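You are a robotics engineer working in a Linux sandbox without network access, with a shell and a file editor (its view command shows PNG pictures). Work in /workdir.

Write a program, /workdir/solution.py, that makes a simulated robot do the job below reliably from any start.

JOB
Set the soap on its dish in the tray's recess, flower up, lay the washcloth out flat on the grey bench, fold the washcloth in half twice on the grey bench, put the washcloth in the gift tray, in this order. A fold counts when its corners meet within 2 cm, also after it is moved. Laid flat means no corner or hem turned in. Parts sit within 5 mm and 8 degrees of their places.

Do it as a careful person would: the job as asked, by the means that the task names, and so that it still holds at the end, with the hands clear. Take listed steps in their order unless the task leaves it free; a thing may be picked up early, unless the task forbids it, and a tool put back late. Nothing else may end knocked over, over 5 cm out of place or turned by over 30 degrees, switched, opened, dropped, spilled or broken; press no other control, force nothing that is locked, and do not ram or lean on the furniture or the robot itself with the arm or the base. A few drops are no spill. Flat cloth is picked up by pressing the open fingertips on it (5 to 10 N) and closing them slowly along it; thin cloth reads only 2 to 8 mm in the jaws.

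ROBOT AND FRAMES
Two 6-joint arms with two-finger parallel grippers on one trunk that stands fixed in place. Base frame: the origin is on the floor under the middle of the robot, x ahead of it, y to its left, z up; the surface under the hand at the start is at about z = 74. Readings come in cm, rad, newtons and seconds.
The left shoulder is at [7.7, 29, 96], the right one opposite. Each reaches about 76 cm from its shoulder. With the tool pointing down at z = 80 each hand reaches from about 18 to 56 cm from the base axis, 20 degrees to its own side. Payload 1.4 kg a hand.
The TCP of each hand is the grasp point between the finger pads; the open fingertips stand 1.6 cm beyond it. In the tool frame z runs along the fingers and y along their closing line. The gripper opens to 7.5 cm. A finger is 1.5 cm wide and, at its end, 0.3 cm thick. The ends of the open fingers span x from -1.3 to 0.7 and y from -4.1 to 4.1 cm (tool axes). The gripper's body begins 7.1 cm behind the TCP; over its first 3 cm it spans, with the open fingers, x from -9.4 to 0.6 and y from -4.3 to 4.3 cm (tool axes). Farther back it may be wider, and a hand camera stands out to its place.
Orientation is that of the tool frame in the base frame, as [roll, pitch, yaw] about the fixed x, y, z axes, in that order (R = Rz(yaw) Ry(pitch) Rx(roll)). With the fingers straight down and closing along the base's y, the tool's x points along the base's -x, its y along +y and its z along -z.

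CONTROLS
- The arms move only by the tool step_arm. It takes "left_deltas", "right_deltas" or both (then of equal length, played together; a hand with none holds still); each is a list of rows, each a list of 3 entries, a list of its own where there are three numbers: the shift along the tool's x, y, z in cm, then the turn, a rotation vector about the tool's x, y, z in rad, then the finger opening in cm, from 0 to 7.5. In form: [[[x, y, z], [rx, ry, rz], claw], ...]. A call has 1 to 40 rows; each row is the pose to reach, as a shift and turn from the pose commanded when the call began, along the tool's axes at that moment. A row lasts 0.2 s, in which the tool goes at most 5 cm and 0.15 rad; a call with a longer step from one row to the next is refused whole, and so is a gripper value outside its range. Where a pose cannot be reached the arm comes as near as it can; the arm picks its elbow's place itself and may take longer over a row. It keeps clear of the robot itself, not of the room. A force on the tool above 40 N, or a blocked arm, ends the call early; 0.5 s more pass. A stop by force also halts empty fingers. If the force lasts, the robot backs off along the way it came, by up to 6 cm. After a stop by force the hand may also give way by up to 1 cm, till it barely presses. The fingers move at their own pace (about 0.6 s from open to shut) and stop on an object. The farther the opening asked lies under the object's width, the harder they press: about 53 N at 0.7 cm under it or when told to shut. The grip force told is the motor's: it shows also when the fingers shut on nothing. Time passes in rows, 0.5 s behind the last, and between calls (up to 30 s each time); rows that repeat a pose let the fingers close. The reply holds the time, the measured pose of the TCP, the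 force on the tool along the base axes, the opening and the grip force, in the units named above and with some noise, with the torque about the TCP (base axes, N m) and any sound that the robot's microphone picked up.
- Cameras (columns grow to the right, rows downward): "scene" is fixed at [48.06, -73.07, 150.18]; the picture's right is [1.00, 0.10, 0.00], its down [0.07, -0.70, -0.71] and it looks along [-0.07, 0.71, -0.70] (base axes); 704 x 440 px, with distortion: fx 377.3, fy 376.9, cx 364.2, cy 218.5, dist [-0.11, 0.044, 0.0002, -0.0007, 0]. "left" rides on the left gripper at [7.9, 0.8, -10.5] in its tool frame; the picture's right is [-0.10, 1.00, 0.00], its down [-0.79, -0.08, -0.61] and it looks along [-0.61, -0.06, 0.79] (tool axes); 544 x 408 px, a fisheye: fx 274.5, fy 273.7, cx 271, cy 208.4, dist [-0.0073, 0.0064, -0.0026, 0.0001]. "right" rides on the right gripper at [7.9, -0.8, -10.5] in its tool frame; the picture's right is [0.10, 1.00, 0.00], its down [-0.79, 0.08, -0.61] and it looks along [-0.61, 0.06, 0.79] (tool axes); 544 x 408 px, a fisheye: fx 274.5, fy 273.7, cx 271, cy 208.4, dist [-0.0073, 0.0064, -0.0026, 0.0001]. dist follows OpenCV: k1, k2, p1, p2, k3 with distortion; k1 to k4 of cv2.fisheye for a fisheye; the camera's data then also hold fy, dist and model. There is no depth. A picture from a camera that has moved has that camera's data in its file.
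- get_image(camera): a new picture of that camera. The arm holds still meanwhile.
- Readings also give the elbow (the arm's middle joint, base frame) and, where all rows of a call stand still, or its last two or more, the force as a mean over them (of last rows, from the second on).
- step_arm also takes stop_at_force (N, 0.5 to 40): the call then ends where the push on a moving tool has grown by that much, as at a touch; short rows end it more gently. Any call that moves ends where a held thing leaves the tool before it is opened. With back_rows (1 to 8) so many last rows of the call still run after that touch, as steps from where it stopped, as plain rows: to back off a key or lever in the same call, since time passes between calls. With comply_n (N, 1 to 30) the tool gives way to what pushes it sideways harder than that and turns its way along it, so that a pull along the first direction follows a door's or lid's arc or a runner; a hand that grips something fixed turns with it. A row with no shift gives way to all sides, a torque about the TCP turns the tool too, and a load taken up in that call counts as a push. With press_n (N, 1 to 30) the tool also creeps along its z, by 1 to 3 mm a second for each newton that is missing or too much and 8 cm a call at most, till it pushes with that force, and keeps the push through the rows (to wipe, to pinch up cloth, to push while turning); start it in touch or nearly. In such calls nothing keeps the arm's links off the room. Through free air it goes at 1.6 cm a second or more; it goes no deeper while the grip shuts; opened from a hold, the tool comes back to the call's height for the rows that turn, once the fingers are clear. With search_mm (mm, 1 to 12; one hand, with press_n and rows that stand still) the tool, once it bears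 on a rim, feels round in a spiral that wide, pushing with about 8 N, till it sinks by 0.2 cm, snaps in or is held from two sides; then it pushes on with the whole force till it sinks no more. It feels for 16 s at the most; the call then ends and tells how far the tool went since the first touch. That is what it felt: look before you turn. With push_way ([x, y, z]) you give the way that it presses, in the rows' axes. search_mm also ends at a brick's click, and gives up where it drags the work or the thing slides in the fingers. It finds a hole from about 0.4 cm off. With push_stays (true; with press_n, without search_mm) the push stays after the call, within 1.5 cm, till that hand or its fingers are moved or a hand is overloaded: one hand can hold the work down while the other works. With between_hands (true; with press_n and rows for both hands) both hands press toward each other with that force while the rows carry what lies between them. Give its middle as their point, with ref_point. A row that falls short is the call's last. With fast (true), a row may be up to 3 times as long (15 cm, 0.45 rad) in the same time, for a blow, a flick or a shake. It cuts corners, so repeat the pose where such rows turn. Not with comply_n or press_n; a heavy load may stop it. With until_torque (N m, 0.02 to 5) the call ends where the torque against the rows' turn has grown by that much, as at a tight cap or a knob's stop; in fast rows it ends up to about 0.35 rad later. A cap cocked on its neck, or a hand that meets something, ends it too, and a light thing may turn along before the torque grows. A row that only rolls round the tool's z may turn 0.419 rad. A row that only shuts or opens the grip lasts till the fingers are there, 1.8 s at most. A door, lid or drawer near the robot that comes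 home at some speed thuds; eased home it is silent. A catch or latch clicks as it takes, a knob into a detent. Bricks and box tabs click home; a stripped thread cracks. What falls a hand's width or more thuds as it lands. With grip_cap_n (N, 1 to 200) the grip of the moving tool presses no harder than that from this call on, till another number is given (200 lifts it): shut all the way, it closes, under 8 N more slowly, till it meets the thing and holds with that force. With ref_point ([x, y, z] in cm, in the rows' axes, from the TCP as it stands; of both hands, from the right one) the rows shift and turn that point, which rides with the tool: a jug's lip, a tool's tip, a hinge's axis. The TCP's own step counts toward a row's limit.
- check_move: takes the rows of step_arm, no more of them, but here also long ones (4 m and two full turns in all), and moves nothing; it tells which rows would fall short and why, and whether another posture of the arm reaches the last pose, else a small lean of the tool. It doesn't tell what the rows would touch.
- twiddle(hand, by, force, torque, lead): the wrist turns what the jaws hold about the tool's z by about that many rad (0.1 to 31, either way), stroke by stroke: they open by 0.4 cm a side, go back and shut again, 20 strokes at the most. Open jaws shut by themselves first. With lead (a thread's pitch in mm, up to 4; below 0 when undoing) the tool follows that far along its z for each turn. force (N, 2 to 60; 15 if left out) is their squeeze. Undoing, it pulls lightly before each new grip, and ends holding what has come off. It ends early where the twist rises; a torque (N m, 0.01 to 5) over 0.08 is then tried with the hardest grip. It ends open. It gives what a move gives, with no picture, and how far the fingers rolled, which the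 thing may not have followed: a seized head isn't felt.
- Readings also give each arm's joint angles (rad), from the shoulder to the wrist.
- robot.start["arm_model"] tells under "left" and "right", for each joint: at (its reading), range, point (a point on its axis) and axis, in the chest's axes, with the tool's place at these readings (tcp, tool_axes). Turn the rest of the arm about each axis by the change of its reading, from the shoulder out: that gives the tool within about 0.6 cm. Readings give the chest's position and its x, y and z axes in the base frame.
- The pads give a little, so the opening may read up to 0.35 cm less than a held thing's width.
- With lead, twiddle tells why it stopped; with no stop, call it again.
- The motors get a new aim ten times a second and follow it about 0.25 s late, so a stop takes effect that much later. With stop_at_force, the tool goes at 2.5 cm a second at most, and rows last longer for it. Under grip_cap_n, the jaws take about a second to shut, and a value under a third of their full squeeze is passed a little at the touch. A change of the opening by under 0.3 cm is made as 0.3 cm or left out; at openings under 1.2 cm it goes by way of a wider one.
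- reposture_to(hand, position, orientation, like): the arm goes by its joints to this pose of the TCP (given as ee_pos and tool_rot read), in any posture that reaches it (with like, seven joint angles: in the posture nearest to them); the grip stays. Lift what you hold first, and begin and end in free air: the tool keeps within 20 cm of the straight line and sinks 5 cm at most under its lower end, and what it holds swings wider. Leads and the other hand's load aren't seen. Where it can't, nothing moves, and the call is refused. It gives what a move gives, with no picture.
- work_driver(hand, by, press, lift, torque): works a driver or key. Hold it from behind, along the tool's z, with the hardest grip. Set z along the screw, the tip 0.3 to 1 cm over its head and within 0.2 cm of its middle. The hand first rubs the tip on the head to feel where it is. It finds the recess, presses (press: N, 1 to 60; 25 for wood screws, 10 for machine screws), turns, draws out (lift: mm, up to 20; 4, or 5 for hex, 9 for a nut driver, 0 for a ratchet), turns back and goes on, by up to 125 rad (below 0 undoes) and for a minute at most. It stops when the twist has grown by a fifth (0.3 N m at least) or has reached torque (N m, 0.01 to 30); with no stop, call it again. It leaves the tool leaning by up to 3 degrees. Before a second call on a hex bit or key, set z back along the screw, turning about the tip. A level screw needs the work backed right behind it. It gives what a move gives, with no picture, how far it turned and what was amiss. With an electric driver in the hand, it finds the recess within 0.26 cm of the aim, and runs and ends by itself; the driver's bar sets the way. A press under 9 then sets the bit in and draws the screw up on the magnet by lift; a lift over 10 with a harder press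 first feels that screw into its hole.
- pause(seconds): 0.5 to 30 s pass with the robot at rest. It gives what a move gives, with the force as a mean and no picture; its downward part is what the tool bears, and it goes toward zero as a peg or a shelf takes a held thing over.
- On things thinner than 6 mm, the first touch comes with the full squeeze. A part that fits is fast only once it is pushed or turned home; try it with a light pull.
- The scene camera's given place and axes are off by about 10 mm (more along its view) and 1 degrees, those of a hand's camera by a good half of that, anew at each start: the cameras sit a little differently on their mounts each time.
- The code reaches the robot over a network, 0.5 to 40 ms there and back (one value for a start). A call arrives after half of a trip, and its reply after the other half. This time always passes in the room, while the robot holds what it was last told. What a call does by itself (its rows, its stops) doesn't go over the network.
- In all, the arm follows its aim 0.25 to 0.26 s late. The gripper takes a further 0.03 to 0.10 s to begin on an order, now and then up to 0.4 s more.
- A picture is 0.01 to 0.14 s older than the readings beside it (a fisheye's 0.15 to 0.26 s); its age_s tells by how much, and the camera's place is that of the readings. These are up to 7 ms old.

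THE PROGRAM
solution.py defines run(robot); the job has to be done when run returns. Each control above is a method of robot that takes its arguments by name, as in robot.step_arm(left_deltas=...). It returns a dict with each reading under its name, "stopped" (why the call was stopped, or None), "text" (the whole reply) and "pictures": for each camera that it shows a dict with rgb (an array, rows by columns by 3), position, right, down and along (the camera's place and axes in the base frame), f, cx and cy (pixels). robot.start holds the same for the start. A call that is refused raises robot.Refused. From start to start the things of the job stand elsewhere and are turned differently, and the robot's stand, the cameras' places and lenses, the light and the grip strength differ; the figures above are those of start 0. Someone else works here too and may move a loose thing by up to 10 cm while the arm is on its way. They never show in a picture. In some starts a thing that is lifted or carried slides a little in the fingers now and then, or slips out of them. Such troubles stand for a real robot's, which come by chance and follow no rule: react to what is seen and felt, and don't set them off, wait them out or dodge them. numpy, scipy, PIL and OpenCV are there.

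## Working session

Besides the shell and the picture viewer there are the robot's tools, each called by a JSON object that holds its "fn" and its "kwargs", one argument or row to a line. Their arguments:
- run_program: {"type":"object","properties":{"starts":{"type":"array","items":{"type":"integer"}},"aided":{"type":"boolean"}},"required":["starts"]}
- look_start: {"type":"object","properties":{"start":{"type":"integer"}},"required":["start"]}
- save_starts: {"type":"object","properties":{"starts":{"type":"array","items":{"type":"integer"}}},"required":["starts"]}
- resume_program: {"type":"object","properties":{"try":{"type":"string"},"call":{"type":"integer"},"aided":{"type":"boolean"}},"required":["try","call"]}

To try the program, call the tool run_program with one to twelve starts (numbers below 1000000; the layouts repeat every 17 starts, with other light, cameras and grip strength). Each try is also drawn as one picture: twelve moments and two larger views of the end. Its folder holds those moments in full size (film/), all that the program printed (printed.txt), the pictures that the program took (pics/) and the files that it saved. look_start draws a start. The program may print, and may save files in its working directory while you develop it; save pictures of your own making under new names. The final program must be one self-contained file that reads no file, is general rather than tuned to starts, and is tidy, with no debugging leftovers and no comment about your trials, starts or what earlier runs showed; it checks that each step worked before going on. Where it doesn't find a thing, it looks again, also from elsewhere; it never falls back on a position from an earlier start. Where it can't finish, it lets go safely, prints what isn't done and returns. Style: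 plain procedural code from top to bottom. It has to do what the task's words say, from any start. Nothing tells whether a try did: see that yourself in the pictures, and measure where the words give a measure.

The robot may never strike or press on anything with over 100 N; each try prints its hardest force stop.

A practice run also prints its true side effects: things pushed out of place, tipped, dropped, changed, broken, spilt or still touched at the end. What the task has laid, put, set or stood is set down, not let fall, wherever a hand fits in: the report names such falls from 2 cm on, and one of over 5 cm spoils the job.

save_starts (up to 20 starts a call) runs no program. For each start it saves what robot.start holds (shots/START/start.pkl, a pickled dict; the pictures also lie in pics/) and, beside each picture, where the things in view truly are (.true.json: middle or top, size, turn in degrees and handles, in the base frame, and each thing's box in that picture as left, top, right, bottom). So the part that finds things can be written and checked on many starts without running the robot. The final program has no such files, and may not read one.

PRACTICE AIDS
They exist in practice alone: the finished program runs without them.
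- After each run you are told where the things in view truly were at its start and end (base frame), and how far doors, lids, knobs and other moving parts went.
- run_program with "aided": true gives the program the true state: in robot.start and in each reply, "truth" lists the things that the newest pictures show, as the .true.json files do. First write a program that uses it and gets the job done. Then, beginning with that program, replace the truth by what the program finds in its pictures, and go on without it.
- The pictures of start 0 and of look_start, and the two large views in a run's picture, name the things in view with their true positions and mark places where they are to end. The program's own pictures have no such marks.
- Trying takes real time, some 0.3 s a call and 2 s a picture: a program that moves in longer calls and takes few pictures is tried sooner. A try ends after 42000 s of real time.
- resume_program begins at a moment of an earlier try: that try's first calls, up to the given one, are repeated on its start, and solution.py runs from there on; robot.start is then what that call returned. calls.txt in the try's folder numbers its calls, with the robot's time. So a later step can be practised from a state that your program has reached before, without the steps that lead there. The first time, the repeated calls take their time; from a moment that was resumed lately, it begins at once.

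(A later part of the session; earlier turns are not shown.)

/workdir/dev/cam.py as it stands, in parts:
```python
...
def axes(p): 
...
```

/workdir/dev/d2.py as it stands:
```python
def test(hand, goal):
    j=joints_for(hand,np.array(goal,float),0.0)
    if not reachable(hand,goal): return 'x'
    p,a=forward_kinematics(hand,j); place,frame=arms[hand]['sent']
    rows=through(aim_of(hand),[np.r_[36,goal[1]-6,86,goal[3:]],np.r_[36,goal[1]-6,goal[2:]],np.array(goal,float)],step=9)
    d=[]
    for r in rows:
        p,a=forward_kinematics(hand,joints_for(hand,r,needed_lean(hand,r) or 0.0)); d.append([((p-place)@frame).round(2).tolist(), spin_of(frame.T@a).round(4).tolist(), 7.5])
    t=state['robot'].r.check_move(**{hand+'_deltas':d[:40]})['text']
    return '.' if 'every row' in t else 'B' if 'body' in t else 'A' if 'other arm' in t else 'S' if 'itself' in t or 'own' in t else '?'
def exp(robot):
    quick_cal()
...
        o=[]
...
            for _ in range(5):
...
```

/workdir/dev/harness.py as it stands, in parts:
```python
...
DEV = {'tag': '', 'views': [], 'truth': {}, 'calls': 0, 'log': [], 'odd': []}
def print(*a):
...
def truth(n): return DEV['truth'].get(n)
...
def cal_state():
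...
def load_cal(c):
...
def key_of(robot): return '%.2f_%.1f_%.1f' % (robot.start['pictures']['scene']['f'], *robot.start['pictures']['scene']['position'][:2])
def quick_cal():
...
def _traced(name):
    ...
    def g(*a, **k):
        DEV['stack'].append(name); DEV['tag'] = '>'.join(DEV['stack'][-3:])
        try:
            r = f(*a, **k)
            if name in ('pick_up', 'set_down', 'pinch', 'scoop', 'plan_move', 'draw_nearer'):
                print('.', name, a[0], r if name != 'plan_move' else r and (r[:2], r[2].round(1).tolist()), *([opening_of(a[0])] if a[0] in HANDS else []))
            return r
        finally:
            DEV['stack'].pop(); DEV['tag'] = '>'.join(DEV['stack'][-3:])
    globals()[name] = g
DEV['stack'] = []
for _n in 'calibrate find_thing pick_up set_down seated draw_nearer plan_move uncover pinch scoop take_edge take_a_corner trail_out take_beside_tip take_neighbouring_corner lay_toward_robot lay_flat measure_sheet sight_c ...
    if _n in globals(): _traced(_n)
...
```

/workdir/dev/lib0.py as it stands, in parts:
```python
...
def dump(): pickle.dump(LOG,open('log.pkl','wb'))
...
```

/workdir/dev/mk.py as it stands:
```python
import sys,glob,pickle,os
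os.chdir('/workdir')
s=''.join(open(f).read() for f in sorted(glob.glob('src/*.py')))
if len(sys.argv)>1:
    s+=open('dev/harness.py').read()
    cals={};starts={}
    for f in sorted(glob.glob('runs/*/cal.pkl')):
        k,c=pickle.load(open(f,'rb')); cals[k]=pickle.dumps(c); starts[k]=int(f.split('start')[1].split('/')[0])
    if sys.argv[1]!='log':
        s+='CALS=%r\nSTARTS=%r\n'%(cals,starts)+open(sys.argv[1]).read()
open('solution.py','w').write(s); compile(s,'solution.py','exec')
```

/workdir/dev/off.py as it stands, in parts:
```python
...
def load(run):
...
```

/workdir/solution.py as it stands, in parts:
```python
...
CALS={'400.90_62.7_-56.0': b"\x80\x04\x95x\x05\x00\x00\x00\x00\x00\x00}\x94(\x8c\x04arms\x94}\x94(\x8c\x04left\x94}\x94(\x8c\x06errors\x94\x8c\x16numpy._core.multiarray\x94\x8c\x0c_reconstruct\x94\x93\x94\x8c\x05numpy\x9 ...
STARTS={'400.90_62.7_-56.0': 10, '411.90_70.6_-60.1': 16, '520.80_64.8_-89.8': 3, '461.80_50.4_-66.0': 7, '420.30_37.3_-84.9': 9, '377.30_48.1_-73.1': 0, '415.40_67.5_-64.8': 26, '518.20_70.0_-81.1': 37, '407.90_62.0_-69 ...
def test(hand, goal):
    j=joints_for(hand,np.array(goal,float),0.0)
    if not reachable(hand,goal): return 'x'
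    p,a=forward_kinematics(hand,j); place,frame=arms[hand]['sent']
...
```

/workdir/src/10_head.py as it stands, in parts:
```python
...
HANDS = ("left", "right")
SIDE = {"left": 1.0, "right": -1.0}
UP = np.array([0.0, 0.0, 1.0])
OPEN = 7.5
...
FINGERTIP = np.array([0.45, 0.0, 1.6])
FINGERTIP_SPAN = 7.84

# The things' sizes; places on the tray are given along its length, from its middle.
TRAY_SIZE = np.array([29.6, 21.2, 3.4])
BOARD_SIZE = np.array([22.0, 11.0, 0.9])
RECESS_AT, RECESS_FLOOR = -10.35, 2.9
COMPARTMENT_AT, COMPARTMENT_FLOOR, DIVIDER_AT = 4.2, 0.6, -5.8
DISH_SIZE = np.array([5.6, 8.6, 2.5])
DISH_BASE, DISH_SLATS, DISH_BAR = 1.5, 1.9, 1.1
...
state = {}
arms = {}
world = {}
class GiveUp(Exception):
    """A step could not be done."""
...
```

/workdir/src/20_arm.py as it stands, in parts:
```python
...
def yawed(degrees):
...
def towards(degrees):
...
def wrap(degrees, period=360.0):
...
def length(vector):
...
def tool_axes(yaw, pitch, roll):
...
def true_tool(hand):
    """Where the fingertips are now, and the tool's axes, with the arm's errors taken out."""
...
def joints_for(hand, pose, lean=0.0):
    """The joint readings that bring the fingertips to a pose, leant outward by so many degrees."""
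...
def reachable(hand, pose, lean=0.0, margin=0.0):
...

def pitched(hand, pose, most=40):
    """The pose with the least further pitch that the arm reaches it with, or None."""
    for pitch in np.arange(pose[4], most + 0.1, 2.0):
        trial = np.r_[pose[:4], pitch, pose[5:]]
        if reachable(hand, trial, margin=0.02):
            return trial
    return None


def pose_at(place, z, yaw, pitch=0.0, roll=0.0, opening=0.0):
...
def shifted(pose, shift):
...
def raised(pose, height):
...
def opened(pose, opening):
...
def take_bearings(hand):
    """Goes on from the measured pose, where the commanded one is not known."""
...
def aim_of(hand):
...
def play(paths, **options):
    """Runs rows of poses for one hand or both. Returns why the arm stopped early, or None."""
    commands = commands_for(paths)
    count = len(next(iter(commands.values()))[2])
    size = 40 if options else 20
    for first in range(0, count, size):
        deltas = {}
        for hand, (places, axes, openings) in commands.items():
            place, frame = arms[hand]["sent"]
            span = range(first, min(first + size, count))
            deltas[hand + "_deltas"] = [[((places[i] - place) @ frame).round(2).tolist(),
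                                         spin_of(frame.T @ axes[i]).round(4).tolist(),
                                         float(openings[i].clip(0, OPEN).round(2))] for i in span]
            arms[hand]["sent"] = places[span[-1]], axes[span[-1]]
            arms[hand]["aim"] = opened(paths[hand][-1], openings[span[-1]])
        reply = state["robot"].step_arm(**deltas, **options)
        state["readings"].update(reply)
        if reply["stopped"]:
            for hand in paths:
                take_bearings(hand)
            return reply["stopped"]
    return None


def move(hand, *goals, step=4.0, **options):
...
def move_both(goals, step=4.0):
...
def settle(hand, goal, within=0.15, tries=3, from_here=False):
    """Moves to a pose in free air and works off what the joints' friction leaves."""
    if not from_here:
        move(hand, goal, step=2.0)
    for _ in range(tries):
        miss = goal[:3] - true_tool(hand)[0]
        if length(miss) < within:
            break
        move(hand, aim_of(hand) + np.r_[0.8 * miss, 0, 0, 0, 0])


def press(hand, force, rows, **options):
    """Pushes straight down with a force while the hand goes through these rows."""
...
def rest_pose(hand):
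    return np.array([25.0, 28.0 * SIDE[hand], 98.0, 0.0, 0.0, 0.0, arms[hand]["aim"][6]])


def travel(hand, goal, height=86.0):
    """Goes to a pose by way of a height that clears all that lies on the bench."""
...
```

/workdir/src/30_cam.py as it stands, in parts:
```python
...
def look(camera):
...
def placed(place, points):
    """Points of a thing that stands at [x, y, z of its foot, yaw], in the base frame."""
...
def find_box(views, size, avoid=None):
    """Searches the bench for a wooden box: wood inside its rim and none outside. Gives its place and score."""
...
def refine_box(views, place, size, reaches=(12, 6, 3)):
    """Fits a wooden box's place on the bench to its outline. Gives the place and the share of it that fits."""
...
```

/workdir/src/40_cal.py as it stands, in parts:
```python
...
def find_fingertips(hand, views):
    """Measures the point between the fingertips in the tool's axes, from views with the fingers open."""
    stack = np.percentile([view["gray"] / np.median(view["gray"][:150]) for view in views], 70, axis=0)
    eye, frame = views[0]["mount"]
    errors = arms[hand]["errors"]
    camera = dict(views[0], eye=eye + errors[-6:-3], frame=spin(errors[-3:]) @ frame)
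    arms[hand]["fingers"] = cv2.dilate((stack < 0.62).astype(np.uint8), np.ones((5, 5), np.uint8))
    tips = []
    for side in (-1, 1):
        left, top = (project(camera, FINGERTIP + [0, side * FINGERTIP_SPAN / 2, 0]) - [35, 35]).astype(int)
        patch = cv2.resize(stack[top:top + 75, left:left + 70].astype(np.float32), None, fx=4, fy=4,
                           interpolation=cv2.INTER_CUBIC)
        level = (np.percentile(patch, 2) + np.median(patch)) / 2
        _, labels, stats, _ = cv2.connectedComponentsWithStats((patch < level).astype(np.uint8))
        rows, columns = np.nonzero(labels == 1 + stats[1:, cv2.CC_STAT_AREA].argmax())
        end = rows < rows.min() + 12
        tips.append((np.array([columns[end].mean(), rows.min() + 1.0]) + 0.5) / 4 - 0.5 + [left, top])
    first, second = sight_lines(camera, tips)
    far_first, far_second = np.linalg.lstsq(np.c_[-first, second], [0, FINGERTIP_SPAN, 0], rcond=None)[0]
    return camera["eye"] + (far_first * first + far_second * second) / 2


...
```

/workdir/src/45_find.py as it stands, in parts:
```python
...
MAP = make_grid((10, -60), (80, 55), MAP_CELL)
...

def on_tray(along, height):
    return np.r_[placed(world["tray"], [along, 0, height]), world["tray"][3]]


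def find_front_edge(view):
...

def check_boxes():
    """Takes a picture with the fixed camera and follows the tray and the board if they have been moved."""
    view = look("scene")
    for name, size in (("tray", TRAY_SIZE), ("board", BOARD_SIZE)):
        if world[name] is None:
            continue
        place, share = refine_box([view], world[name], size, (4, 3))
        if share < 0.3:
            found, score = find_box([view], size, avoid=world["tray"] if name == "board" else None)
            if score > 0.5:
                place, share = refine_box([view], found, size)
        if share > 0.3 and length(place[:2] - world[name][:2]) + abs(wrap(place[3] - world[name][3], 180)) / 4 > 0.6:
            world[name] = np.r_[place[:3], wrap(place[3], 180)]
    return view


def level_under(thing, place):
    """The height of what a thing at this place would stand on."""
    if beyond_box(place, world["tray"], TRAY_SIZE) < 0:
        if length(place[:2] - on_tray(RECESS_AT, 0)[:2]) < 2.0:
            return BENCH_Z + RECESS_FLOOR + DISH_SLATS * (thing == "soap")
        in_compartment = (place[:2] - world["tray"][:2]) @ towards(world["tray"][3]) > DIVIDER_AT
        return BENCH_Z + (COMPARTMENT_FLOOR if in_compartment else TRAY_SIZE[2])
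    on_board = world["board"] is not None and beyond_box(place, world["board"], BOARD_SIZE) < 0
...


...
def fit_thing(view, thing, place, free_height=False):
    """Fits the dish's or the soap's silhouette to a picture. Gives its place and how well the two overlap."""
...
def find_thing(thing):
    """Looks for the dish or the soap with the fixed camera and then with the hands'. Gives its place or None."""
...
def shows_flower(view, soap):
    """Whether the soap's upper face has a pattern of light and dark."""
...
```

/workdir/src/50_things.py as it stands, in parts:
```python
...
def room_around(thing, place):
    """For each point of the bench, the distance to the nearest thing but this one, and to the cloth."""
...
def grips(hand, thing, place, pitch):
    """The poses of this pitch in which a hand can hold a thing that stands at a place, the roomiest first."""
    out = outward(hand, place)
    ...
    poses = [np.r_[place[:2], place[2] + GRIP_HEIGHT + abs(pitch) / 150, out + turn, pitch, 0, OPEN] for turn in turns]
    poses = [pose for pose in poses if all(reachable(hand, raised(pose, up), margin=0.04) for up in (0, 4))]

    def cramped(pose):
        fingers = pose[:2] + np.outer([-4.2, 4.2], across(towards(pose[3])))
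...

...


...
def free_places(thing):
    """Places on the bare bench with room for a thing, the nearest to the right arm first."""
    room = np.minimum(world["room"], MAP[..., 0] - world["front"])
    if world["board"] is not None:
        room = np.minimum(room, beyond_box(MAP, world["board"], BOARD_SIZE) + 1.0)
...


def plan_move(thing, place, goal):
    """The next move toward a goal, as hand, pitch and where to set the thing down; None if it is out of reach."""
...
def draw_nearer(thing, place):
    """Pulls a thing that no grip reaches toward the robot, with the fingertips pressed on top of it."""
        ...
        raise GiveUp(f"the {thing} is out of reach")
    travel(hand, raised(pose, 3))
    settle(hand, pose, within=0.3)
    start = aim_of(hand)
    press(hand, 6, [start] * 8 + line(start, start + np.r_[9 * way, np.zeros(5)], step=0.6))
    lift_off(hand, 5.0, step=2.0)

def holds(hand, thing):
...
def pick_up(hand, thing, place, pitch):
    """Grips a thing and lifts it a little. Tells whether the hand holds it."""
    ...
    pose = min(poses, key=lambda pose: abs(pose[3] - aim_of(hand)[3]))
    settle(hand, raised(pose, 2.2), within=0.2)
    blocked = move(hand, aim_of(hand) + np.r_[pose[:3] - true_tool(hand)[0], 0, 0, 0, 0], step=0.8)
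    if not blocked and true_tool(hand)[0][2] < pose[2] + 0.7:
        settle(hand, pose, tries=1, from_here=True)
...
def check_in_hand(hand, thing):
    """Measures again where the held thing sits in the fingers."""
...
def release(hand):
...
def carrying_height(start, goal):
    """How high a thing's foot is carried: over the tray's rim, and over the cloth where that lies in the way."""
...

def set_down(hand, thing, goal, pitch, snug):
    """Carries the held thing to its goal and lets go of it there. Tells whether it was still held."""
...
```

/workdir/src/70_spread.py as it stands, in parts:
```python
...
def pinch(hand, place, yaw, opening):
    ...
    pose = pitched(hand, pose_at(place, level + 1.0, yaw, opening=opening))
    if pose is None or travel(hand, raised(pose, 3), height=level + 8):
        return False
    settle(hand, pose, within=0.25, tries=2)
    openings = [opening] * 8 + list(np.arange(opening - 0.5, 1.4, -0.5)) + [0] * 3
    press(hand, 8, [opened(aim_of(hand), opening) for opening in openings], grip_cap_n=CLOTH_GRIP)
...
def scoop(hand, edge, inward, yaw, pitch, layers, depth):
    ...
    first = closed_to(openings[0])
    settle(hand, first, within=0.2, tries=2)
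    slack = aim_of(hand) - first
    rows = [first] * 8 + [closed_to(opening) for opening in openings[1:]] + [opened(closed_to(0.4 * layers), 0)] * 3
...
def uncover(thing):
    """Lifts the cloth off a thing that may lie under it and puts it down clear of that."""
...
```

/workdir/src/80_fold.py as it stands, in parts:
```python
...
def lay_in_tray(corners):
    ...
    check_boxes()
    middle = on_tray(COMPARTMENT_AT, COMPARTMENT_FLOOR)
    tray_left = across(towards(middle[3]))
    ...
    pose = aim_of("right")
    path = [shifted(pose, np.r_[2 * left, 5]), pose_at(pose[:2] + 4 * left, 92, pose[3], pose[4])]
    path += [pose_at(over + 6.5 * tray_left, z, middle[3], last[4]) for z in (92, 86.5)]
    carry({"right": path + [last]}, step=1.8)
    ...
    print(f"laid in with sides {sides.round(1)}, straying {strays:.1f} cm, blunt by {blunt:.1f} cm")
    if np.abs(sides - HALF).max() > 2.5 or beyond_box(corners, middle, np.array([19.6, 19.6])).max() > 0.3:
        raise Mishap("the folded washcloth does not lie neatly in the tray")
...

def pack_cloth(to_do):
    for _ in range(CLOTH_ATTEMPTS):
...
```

```bash
cd /workdir; cut -c1-300 runs/013_start7/out.txt
```

```text
[3 #2] right rest (25, -28, 98, 0) [ 25.2 -28.   97.9  -0.2   0.1   0.3   7.5]
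[3 #2] left yaw -170 y20 xxxxx | y8 ???xx | y-4 BBB.. | y-12 AAAAA | y-20 xxxxx
[3 #2] left yaw -135 y20 BBB.. | y8 BBB.. | y-4 BBB.. | y-12 AAAAA | y-20 xxxxx
[3 #2] left yaw -90 y20 BB... | y8 BB... | y-4 BB... | y-12 AAAxx | y-20 xxxxx
[3 #2] left yaw -45 y20 B.... | y8 B.... | y-4 B.... | y-12 AAxxx | y-20 xxxxx
[3 #2] left yaw 0 y20 ..... | y8 ..... | y-4 ..... | y-12 AAA.x | y-20 xxxxx
[8 #3] right rest (20, -40, 92, -35) [ 20.1 -39.9  92.1 -35.3   0.    0.1   7.5]
[8 #3] left yaw -170 y20 xxxxx | y8 ???xx | y-4 BBB.. | y-12 BBB.. | y-20 xxxxx
[8 #3] left yaw -135 y20 BBB.. | y8 BBB.. | y-4 BBB.. | y-12 BBB.. | y-20 xxxxx
[8 #3] left yaw -90 y20 BB... | y8 BB... | y-4 BB... | y-12 BB.xx | y-20 xxxxx
[8 #3] left yaw -45 y20 B.... | y8 B.... | y-4 B.... | y-12 B.xxx | y-20 xxxxx
[8 #3] left yaw 0 y20 ..... | y8 ..... | y-4 ..... | y-12 ....x | y-20 xxxxx
```

View /workdir/viz/a.png

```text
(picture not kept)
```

```bash
cd /workdir
python3 - <<'E'
s=open('/workdir/dev/d2.py').read()
s=s[:s.index('def exp')]+'''def exp(robot):
    quick_cal()
    for z,y in ((75.2,10),(81,10),(75.2,27)):
      for pitch,roll in ((0,0),(24,0),(24,8),(24,-8),(-12,0)):
        o=[]
        if (z>76 or y>20) and (roll or pitch<0): continue
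        for yaw in (-20,-45,-70,-90,-110,-135):
            lo,hi=17.0,33.0; why=''
            for _ in range(5):
                m=(lo+hi)/2; t=test('left',[m,y,z,yaw,pitch,roll,7.5])
                if t=='.': hi=m
                else: lo=m; why=t
            o.append('%d:%.1f%s'%(yaw,hi,why))
        print(z,y,pitch,roll,' '.join(o))
'''
s=s.replace("np.r_[goal[:2],86,goal[3:]],","").replace("np.r_[36,goal[1],86,goal[3:]]","np.r_[36,goal[1]-6,86,goal[3:]],np.r_[36,goal[1]-6,goal[2:]]")
open('/workdir/dev/d2.py','w').write(s)
E
python3 dev/mk.py dev/d2.py
```

```text
(no output)
```

{"fn": "run_program", "kwargs": {
  "starts": [7],
  "aided": true
}}

```text
start 7: the program ran to its end; ended at 12 s after 260 calls; force stops 0; side effects: none; picture: runs/014_start7/film.png
truly, at the start (base frame, cm): wooden gift tray middle [42.2, -22.2, 75.7], turned 174.0 degrees; soap dish middle [26.8, 30.0, 75.2], turned 0.0 degrees; round soap middle [47.6, 16.7, 75.2], turned -77.0 degrees; washcloth middle [37.6, 5.2, 76.5], its own corners [[40.6, 11.1, 74.3], [31.8, 6.0, 74.3], [34.0, -10.2, 74.3], [43.5, 11.4, 74.3]], 31% lying open; grey bench top [58.5, 6.5, 74.0], turned -90.0 degrees; gift tray top [46.4, -22.6, 74.6], turned 174.0 degrees; dish board middle [40.7, 37.0, 74.4], turned -77.0 degrees
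truly, at the end (base frame, cm): wooden gift tray middle [42.2, -22.2, 75.7], turned 174.0 degrees; soap dish middle [26.8, 30.0, 75.2], turned 0.0 degrees; round soap middle [47.6, 16.7, 75.2], turned -77.0 degrees; washcloth middle [37.6, 5.2, 76.5], its own corners [[40.6, 11.1, 74.3], [31.8, 6.0, 74.3], [34.0, -10.2, 74.3], [43.5, 11.4, 74.3]], 31% lying open; grey bench top [58.5, 6.5, 74.0], turned -90.0 degrees; gift tray top [46.4, -22.6, 74.6], turned 174.0 degrees; dish board middle [40.7, 37.0, 74.4], turned -77.0 degrees
```

```bash
cd /workdir; cut -c1-300 runs/014_start7/out.txt
```

```text
[2 #1] 75.2 10 0 0 -20:19.0B -45:21.5B -70:23.0B -90:23.5B -110:26.0B -135:28.5B
[2 #1] 75.2 10 24 0 -20:30.0B -45:26.5B -70:23.5B -90:23.0B -110:25.0B -135:26.0B
[2 #1] 75.2 10 24 8 -20:30.5B -45:28.0B -70:24.5B -90:24.0B -110:26.0B -135:26.5B
[2 #1] 75.2 10 24 -8 -20:29.5B -45:25.5B -70:23.0B -90:22.5B -110:24.0B -135:24.5B
[2 #1] 75.2 10 -12 0 -20:18.0B -45:20.5B -70:22.5B -90:23.5B -110:26.5B -135:29.0B
[2 #1] 81 10 0 0 -20:18.5B -45:20.5B -70:21.5B -90:22.0B -110:23.5B -135:24.0B
[2 #1] 81 10 24 0 -20:20.0B -45:21.5B -70:22.0B -90:22.0B -110:22.0B -135:22.0B
[2 #1] 75.2 27 0 0 -20:20.0B -45:21.5B -70:23.0B -90:23.5B -110:26.5B -135:33.0x
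[2 #1] 75.2 27 24 0 -20:30.0B -45:27.0B -70:24.0B -90:23.5B -110:25.0B -135:33.0x
```

```bash
cd /workdir; python3 - <<'E'
import re
def sub(f,a,b):
    s=open(f).read(); assert s.count(a)==1,(f,a,s.count(a)); open(f,'w').write(s.replace(a,b))
sub('src/10_head.py','''FINGERTIP_SPAN = 7.84
''','''FINGERTIP_SPAN = 7.84

# The gripper's outermost points from its fingertips, and the robot's cross-beam that they must keep off.
GRIPPER = np.array([[7.5, 0, -12.1], [0.2, 4.3, -8.7], [0.2, -4.3, -8.7], [-9.8, 4.3, -8.7], [-9.8, -4.3, -8.7]])
BEAM_FRONT, BEAM_TOP = 19.3, 86.5
REST = {"left": [21.0, 32.0, 94.0, 0.0], "right": [20.0, -40.0, 92.0, -35.0]}
''')
sub('src/20_arm.py','''def pitched(hand, pose, most=40):
    """The pose with the least further pitch that the arm reaches it with, or None."""
    for pitch in np.arange(pose[4], most + 0.1, 2.0):
        trial = np.r_[pose[:4], pitch, pose[5:]]
        if reachable(hand, trial, margin=0.02):
''','''def clear_of_beam(pose):
    points = pose[:3] + GRIPPER @ tool_axes(*pose[3:6]).T
    return bool(np.all((points[:, 0] > BEAM_FRONT) | (points[:, 2] > BEAM_TOP)))


def pitched(hand, pose, most=40):
    """The pose with the least further pitch that the arm reaches it with, or None."""
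    for pitch in np.arange(pose[4], most + 0.1, 2.0):
        trial = np.r_[pose[:4], pitch, pose[5:]]
        if reachable(hand, trial, margin=0.02) and clear_of_beam(trial):
''')
sub('src/20_arm.py','''        if reply["stopped"]:
            for hand in paths:
                take_bearings(hand)
            return reply["stopped"]
''','''        reason = reply["stopped"] or next((key for key in reply if "out of reach" in key), None)
        if reason:
            for hand in paths:
                take_bearings(hand)
            return reason
''')
sub('src/20_arm.py','''    """Moves to a pose in free air and works off what the joints' friction leaves."""
    if not from_here:
        move(hand, goal, step=2.0)
    for _ in range(tries):
        miss = goal[:3] - true_tool(hand)[0]
        if length(miss) < within:
            break
        move(hand, aim_of(hand) + np.r_[0.8 * miss, 0, 0, 0, 0])
''','''    """Moves to a pose in free air and works off what the joints' friction leaves. Tells whether it got there."""
    if not from_here and move(hand, goal, step=2.0):
        return False
    for _ in range(tries):
        miss = goal[:3] - true_tool(hand)[0]
        if length(miss) < within or length(miss) > 2.5 or move(hand, shifted(aim_of(hand), 0.8 * miss)):
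            break
    return length(goal[:3] - true_tool(hand)[0]) < within + 0.7
''')
sub('src/20_arm.py','''    return np.array([25.0, 28.0 * SIDE[hand], 98.0, 0.0, 0.0, 0.0, arms[hand]["aim"][6]])''','''    return np.r_[REST[hand], 0.0, 0.0, arms[hand]["aim"][6]]''')
sub('src/40_cal.py','''    arms[hand]["fingers"] = cv2.dilate((stack < 0.62).astype(np.uint8), np.ones((5, 5), np.uint8))
''','')
sub('src/45_find.py','''def on_tray(along, height):
    return np.r_[placed(world["tray"], [along, 0, height]), world["tray"][3]]
''','''def on_tray(offset, tray=None):
    """The place that lies at an offset in the tray's own axes."""
    tray = world["tray"] if tray is None else tray
    return np.r_[placed(tray, offset), tray[3]]
''')
sub('src/45_find.py','''def check_boxes():
    """Takes a picture with the fixed camera and follows the tray and the board if they have been moved."""
    view = look("scene")
    for name, size in (("tray", TRAY_SIZE), ("board", BOARD_SIZE)):
        if world[name] is None:
            continue
        place, share = refine_box([view], world[name], size, (4, 3))
        if share < 0.3:
            found, score = find_box([view], size, avoid=world["tray"] if name == "board" else None)
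            if score > 0.5:
                place, share = refine_box([view], found, size)
        if share > 0.3 and length(place[:2] - world[name][:2]) + abs(wrap(place[3] - world[name][3], 180)) / 4 > 0.6:
            world[name] = np.r_[place[:3], wrap(place[3], 180)]
    return view
''','''def follow_box(view, name, size):
    """Follows the tray or the board in a picture if it has been moved."""
    place, share = refine_box([view], world[name], size, (4, 3))
    if share < 0.45:
        found, score = find_box([view], size, avoid=world["tray"] if name == "board" else None)
        if score > 0.4:
            place, share = max((place, share), refine_box([view], found, size), key=lambda fit: fit[1])
    change = length(place[:2] - world[name][:2]) + abs(wrap(place[3] - world[name][3], 180)) / 4
    if share > 0.3 and change > 0.6:
        world[name] = np.r_[place[:3], world[name][3] + wrap(place[3] - world[name][3], 180)]


def check_boxes():
    """Takes a picture with the fixed camera and checks the places of the tray and the board in it."""
    view = look("scene")
    follow_box(view, "tray", TRAY_SIZE)
    if world["board"] is not None:
        follow_box(view, "board", BOARD_SIZE)
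    return view
''')
sub('src/45_find.py','on_tray(RECESS_AT, 0)[:2]','on_tray(RECESS)[:2]')
sub('src/45_find.py','BENCH_Z + RECESS_FLOOR + DISH_SLATS','BENCH_Z + RECESS[2] + DISH_SLATS')
sub('src/45_find.py','(COMPARTMENT_FLOOR if','(COMPARTMENT[2] if')
sub('src/10_head.py','''RECESS_AT, RECESS_FLOOR = -10.35, 2.9
COMPARTMENT_AT, COMPARTMENT_FLOOR, DIVIDER_AT = 4.2, 0.6, -5.8
''','''RECESS = np.array([-10.35, 0.0, 2.9])
COMPARTMENT, COMPARTMENT_SIDE, DIVIDER_AT = np.array([4.2, 0.0, 0.6]), 19.6, -5.8
''')
sub('src/10_head.py',"places on the tray are given along its length, from its middle.","places in the tray are given in its own axes, from the middle of its foot.")
sub('src/80_fold.py','on_tray(COMPARTMENT_AT, COMPARTMENT_FLOOR)','on_tray(COMPARTMENT)')
sub('src/80_fold.py','np.array([19.6, 19.6])','np.full(2, COMPARTMENT_SIDE)')
sub('src/80_fold.py','def pack_cloth(to_do):','def pack_cloth():')
sub('src/80_fold.py','pack_cloth(to_do)','pack_cloth()')
s=open('src/50_things.py').read()
s=s.replace('''    poses = [pose for pose in poses if all(reachable(hand, raised(pose, up), margin=0.04) for up in (0, 4))]
''','''    poses = [pose for pose in poses
             if clear_of_beam(pose) and all(reachable(hand, raised(pose, up), margin=0.04) for up in (0, 4))]
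''')
s=s.replace('''    room = np.minimum(world["room"], MAP[..., 0] - world["front"])
''','''    room = np.minimum(world["room"], MAP[..., 0] - max(world["front"], BEAM_FRONT + 1))
''')
s=s.replace('''    travel(hand, raised(pose, 3))
    settle(hand, pose, within=0.3)
    start = aim_of(hand)
''','''    if travel(hand, raised(pose, 3)) or not settle(hand, pose, within=0.3):
        return
    start = aim_of(hand)
''')
s=s.replace('''    settle(hand, raised(pose, 2.2), within=0.2)
    blocked = move(hand, aim_of(hand) + np.r_[pose[:3] - true_tool(hand)[0], 0, 0, 0, 0], step=0.8)
''','''    if not settle(hand, raised(pose, 2.2), within=0.2):
        return False
    blocked = move(hand, shifted(aim_of(hand), pose[:3] - true_tool(hand)[0]), step=0.8)
''')
a=s.index('def set_down'); 
s=s[:a]+'''def holding_pose(hand, thing, goal, pitch):
    """The pose in which the hand has the held thing at a goal, or None."""
    poses = grips(hand, thing, goal, pitch)
    if not poses:
        return None
    pose = min(poses, key=lambda pose: abs(pose[3] - aim_of(hand)[3]))
    return np.r_[goal[:3] - yawed(pose[3]) @ state["held"][:3], pose[3:6], 0.0]


def bring_over(hand, thing, goal, pitch):
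    """Carries the held thing to just above a goal. Gives the picture taken there, or None."""
    pose, start = holding_pose(hand, thing, goal, pitch), aim_of(hand)
    if pose is None:
        return None
    above = raised(pose, carrying_height(start, goal) - goal[2])
    start[2] = max(start[2], above[2])
    if move(hand, start, above, raised(pose, 1.2), step=2.5) or not holds(hand, thing):
        return None
    return check_in_hand(hand, thing)


def set_down(hand, thing, goal, pitch, within=0.3, feel=False):
    """Lowers the held thing onto its goal, where asked feeling for the recess, and lets go of it."""
    pose = holding_pose(hand, thing, goal, pitch)
    if pose is None or not settle(hand, raised(pose, 1.0), within) or not holds(hand, thing):
        return False
    rows = [aim_of(hand)] * 7
    if feel:
        turns = np.linspace(0, 2.5, 21)
        radii = np.interp(turns, [0, 1.5, 2.25, 2.5], [0, 1, 1, 0])
        rows += [shifted(rows[0], yawed(goal[3])[:2, :2] @ (radius * towards(360 * turn) * [0.4, 0.6]))
                 for turn, radius in zip(turns, radii)] + rows[:2]
    press(hand, 3, rows)
    release(hand)
    return True


def goal_of(thing, tray=None):
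    return on_tray(RECESS if thing == "dish" else world["dish"] + UP * DISH_SLATS, tray)


def set_into_tray(hand, thing, pitch):
    """Sets the held thing down in its place, by where the hand's camera sees the tray."""
    for _ in range(3):
        view = bring_over(hand, thing, goal_of(thing), pitch)
        if view is None:
            return False
        tray, share = refine_box([view], world["tray"], TRAY_SIZE)
        if share > 0.25:
            return set_down(hand, thing, goal_of(thing, tray), pitch, within=0.08, feel=thing == "dish")
        move(hand, raised(aim_of(hand), 12))
        follow_box(look(hand), "tray", TRAY_SIZE)
    return False


def set_on_bench(hand, thing, place, pitch):
    return bring_over(hand, thing, place, pitch) is not None and set_down(hand, thing, place, pitch)


def seated(thing, place):
    """Looks at a thing in the tray from close by and tells whether it sits in its place."""
    goal = goal_of(thing)
    if length(place[:2] - goal[:2]) > 2.0:
        return False
    views = []
    for yaw, pitch in ((0, 0), (60, 10)):
        travel("right", pose_at(goal[:2] + 3 * towards(goal[3] + yaw), goal[2] + 9, goal[3] + yaw, pitch, opening=OPEN))
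        views.append(look("right"))
    misses = []
    for view in views:
        tray = refine_box([view], world["tray"], TRAY_SIZE, (10, 6, 3))[0]
        goal = goal_of(thing, tray)
        place, overlap = fit_thing(view, thing, goal)
        if overlap < 0.7:
            return False
        misses.append(np.r_[(place[:3] - goal[:3]) @ yawed(goal[3]), wrap(place[3] - goal[3], 180)])
    miss = np.mean(misses, 0)
    print(f"the {thing} is {miss[0]:.2f}, {miss[1]:.2f} cm from its place")
    if thing == "dish":
        world["dish"] = RECESS + miss[:3] / 2
    elif not shows_flower(views[-1], place):
        raise GiveUp("the soap does not lie flower up")
    return np.abs(miss[:2]).max() < 0.3 and abs(miss[3]) < 5


def put_in_tray(thing):
    """Brings the dish into the recess, or the soap onto the dish, by as many moves as that takes."""
    for _ in range(12):
        place = find_thing(thing)
        if place is None:
            uncover(thing)
            continue
        room_around(thing, place)
        if seated(thing, place):
            return
        plan = plan_move(thing, place, goal_of(thing))
        if plan is None:
            draw_nearer(thing, place)
            continue
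        hand, pitch, stop = plan
        if not pick_up(hand, thing, place, pitch):
            continue
        done = set_into_tray(hand, thing, pitch) if hand == "right" else set_on_bench(hand, thing, stop, pitch)
        if not done and not (holds(hand, thing) and set_on_bench(hand, thing, place, pitch)):
            put_down_here(hand, thing)
    raise GiveUp(f"the {thing} would not sit in its place")


def put_down_here(hand, thing):
    """Ends a move that went wrong: what the hand still holds is lowered till it stands."""
    if holds(hand, thing):
        press(hand, 3, [aim_of(hand)] * 30)
    release(hand)
'''
open('src/50_things.py','w').write(s)
sub('src/70_spread.py','''    if pose is None or travel(hand, raised(pose, 3), height=level + 8):
        return False
    settle(hand, pose, within=0.25, tries=2)
''','''    if pose is None or travel(hand, raised(pose, 3), height=level + 8) or not settle(hand, pose, 0.25, tries=2):
        return False
''')
sub('src/70_spread.py','''    settle(hand, first, within=0.2, tries=2)
''','''    if not settle(hand, first, within=0.2, tries=2):
        return False
''')
sub('src/80_fold.py','pose_at(pose[:2] + 4 * left, 92, pose[3], pose[4])','pose_at(pose[:2] + 4 * left, 95, pose[3], pose[4])')
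sub('src/80_fold.py','for z in (92, 86.5)]','for z in (95, 86.5)]')
s=open('dev/harness.py').read()
s=s.replace("'calibrate find_thing","'set_into_tray calibrate find_thing").replace("if name in ('pick_up', 'set_down',","if name in HOOK: HOOK[name](r, *a)\n            if name in ('pick_up', 'set_down',")
s=s.replace("DEV['stack'] = []","""def _seated(r, thing, *a):
    if not DEV['views'][-1]['who'].endswith('seated'): return
    t = truth('wooden gift tray'); d = truth('soap dish' if thing == 'dish' else 'round soap'); y = wrap(t['yaw'], 180)
    print('TRUE', thing, r, np.round((np.array(d['centre'][:2]) - t['centre'][:2]) @ yawed(y)[:2, :2] - RECESS[:2], 2).tolist(), d['foot_top_z'][0], 'tilt', d['tilt'])
def _sheet(*a):
    c = truth('washcloth'); C = np.array(c['own_corners']); D = length(C[:, None] - C)
    print('TRUE cloth', C.tolist(), 'open', c['lies_open'], 'top', c['top_z'], 'gaps', np.sort(D[np.triu_indices(4, 1)]))
HOOK = {'seated': _seated, 'measure_sheet': _sheet, 'lay_in_tray': _sheet} if True else {}
DEV['stack'] = []""")
s=s.replace("if name in HOOK:","if name in HOOK and DEV['truth']:")
open('dev/harness.py','w').write(s)
E
cat > dev/d3.py <<'E'
_calibrate = calibrate
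def calibrate():
    k = key_of(state['robot'])
    if k in CALS:
        load_cal(pickle.loads(CALS[k])); move_both({h: opened(rest_pose(h), OPEN) for h in HANDS})
        world['tray'][3] = wrap(world['tray'][3], 180); world['front'] = find_front_edge(look('scene'))
    else:
        _calibrate(); pickle.dump((k, cal_state()), open('cal.pkl', 'wb'))
CLOTH_ATTEMPTS = 2
E
python3 dev/mk.py dev/d3.py; cat dev/b5.py; python3 dev/b5.py; cat > /tmp/r.py <<'E'
import sys; sys.path.insert(0,'/workdir/dev')
from off import *
load('010_start2')
for h in HANDS: print(joints_for(h,rest_pose(h)),reachable(h,rest_pose(h)))
E
python3 /tmp/r.py
```

```text
import sys,json; sys.path.insert(0,'/workdir/dev')
from off import *
for s in range(17):
    S=pickle.load(open(f'shots/{s}/start.pkl','rb')); r=type('R',(),{})(); r.start=S; begin(r); v=make_view('scene',S['pictures']['scene'])
    import off; off.look=lambda c: v
    T={}
    for f in sorted(glob.glob(f'/workdir/shots/{s}/pics/*.true.json')):
        for x in json.load(open(f))['things']: T[x['name']]=x
    pl=lambda n: np.r_[T[n]['centre'][:2],T[n]['foot_top_z'][0],wrap(T[n]['yaw'],180)]
    world.update(tray=pl('wooden gift tray'),board=pl('dish board'),front=T['grey bench']['top'][0]-41); world['dish']=goal_of('dish'); o=[]
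    for thing,n in (('dish','soap dish'),('soap','round soap')):
        t0=time.time(); room_around(thing,pl(n)); p=plan_move(thing,pl(n),goal_of(thing)); o+=[thing,p and (p[0],p[1],p[2].round().tolist())]
        if p and p[0]=='left': o+=[common_pitch('right',thing,p[2],goal_of(thing)),'room%.1f'%on_map(world['room'],[p[2]])[0]]
        o+=['%.0fs'%(time.time()-t0)]
    print(s,*o)
[ 0.07 -0.22  2.13  1.28  0.01 -0.09] True
[-0.58 -0.12  2.13  1.19  0.   -0.01] TrueTraceback (most recent call last):
  File "/workdir/dev/b5.py", line 12, in <module>
    t0=time.time(); room_around(thing,pl(n)); p=plan_move(thing,pl(n),goal_of(thing)); o+=[thing,p and (p[0],p[1],p[2].round().tolist())]
                                                                      ~~~~~~~^^^^^^^
  File "<string>", line 1136, in goal_of
ValueError: operands could not be broadcast together with shapes (4,) (3,) 
```

```bash
cd /workdir; sed -i "s/world\['dish'\]=goal_of('dish')/world['dish']=RECESS/" dev/b5.py; python3 dev/b5.py
```

```text
0 dish ('left', 0, [40.0, 0.0, 74.0, -90.0]) 0 room8.0 0s soap ('left', 0, [39.0, 0.0, 74.0, 0.0]) 0 room9.1 0s
1 dish ('left', 0, [35.0, -4.0, 74.0, -90.0]) 0 room8.8 0s soap ('right', 18, [38.0, -38.0, 79.0, 15.0]) 0s
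2 dish ('left', 0, [26.0, -10.0, 74.0, -90.0]) 0 room5.5 0s soap ('right', 0, [28.0, -31.0, 79.0, 2.0]) 0s
3 dish ('left', 0, [30.0, -7.0, 74.0, -90.0]) 0 room7.0 0s soap ('right', 24, [37.0, -30.0, 79.0, -15.0]) 0s
4 dish ('left', 0, [35.0, -1.0, 74.0, -90.0]) 0 room6.7 0s soap ('left', 24, [34.0, -4.0, 74.0, 0.0]) 0 room5.5 0s
5 dish ('right', 0, [37.0, -32.0, 77.0, 0.0]) 0s soap ('left', 0, [34.0, -5.0, 74.0, 0.0]) 0 room6.2 0s
6 dish ('right', 18, [48.0, -42.0, 77.0, 8.0]) 0s soap ('right', 0, [48.0, -42.0, 79.0, 8.0]) 0s
7 dish ('left', 0, [27.0, -4.0, 74.0, -90.0]) 0 room6.3 0s soap ('left', 0, [27.0, -5.0, 74.0, 0.0]) 0 room5.8 0s
8 dish ('right', 36, [44.0, -44.0, 77.0, 22.0]) 0s soap ('right', 24, [44.0, -44.0, 79.0, 22.0]) 0s
9 dish ('left', 0, [30.0, -7.0, 74.0, -90.0]) 0 room8.1 0s soap ('left', 0, [29.0, -8.0, 74.0, 0.0]) 0 room9.1 0s
10 dish ('left', 0, [30.0, -8.0, 74.0, -90.0]) 0 room7.4 0s soap ('right', 12, [32.0, -30.0, 79.0, -2.0]) 0s
11 dish ('left', 0, [30.0, -1.0, 74.0, -90.0]) 0 room7.3 0s soap ('left', 30, [29.0, -8.0, 74.0, 0.0]) 0 room7.2 0s
12 dish ('left', 0, [40.0, 1.0, 74.0, -90.0]) 0 room7.0 0s soap ('right', 18, [42.0, -28.0, 79.0, -5.0]) 0s
13 dish ('left', 0, [30.0, 4.0, 74.0, -90.0]) 0 room7.1 0s soap ('right', 18, [37.0, -37.0, 79.0, 6.0]) 0s
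14 dish None 0s soap ('right', 0, [40.0, -38.0, 79.0, 8.0]) 0s
15 dish ('left', 0, [29.0, 8.0, 74.0, -90.0]) 0 room7.2 0s soap ('right', 30, [38.0, -31.0, 79.0, -11.0]) 0s
16 dish ('left', 0, [29.0, -8.0, 74.0, -90.0]) 0 room7.4 0s soap ('right', 24, [39.0, -27.0, 79.0, 1.0]) 0s
```

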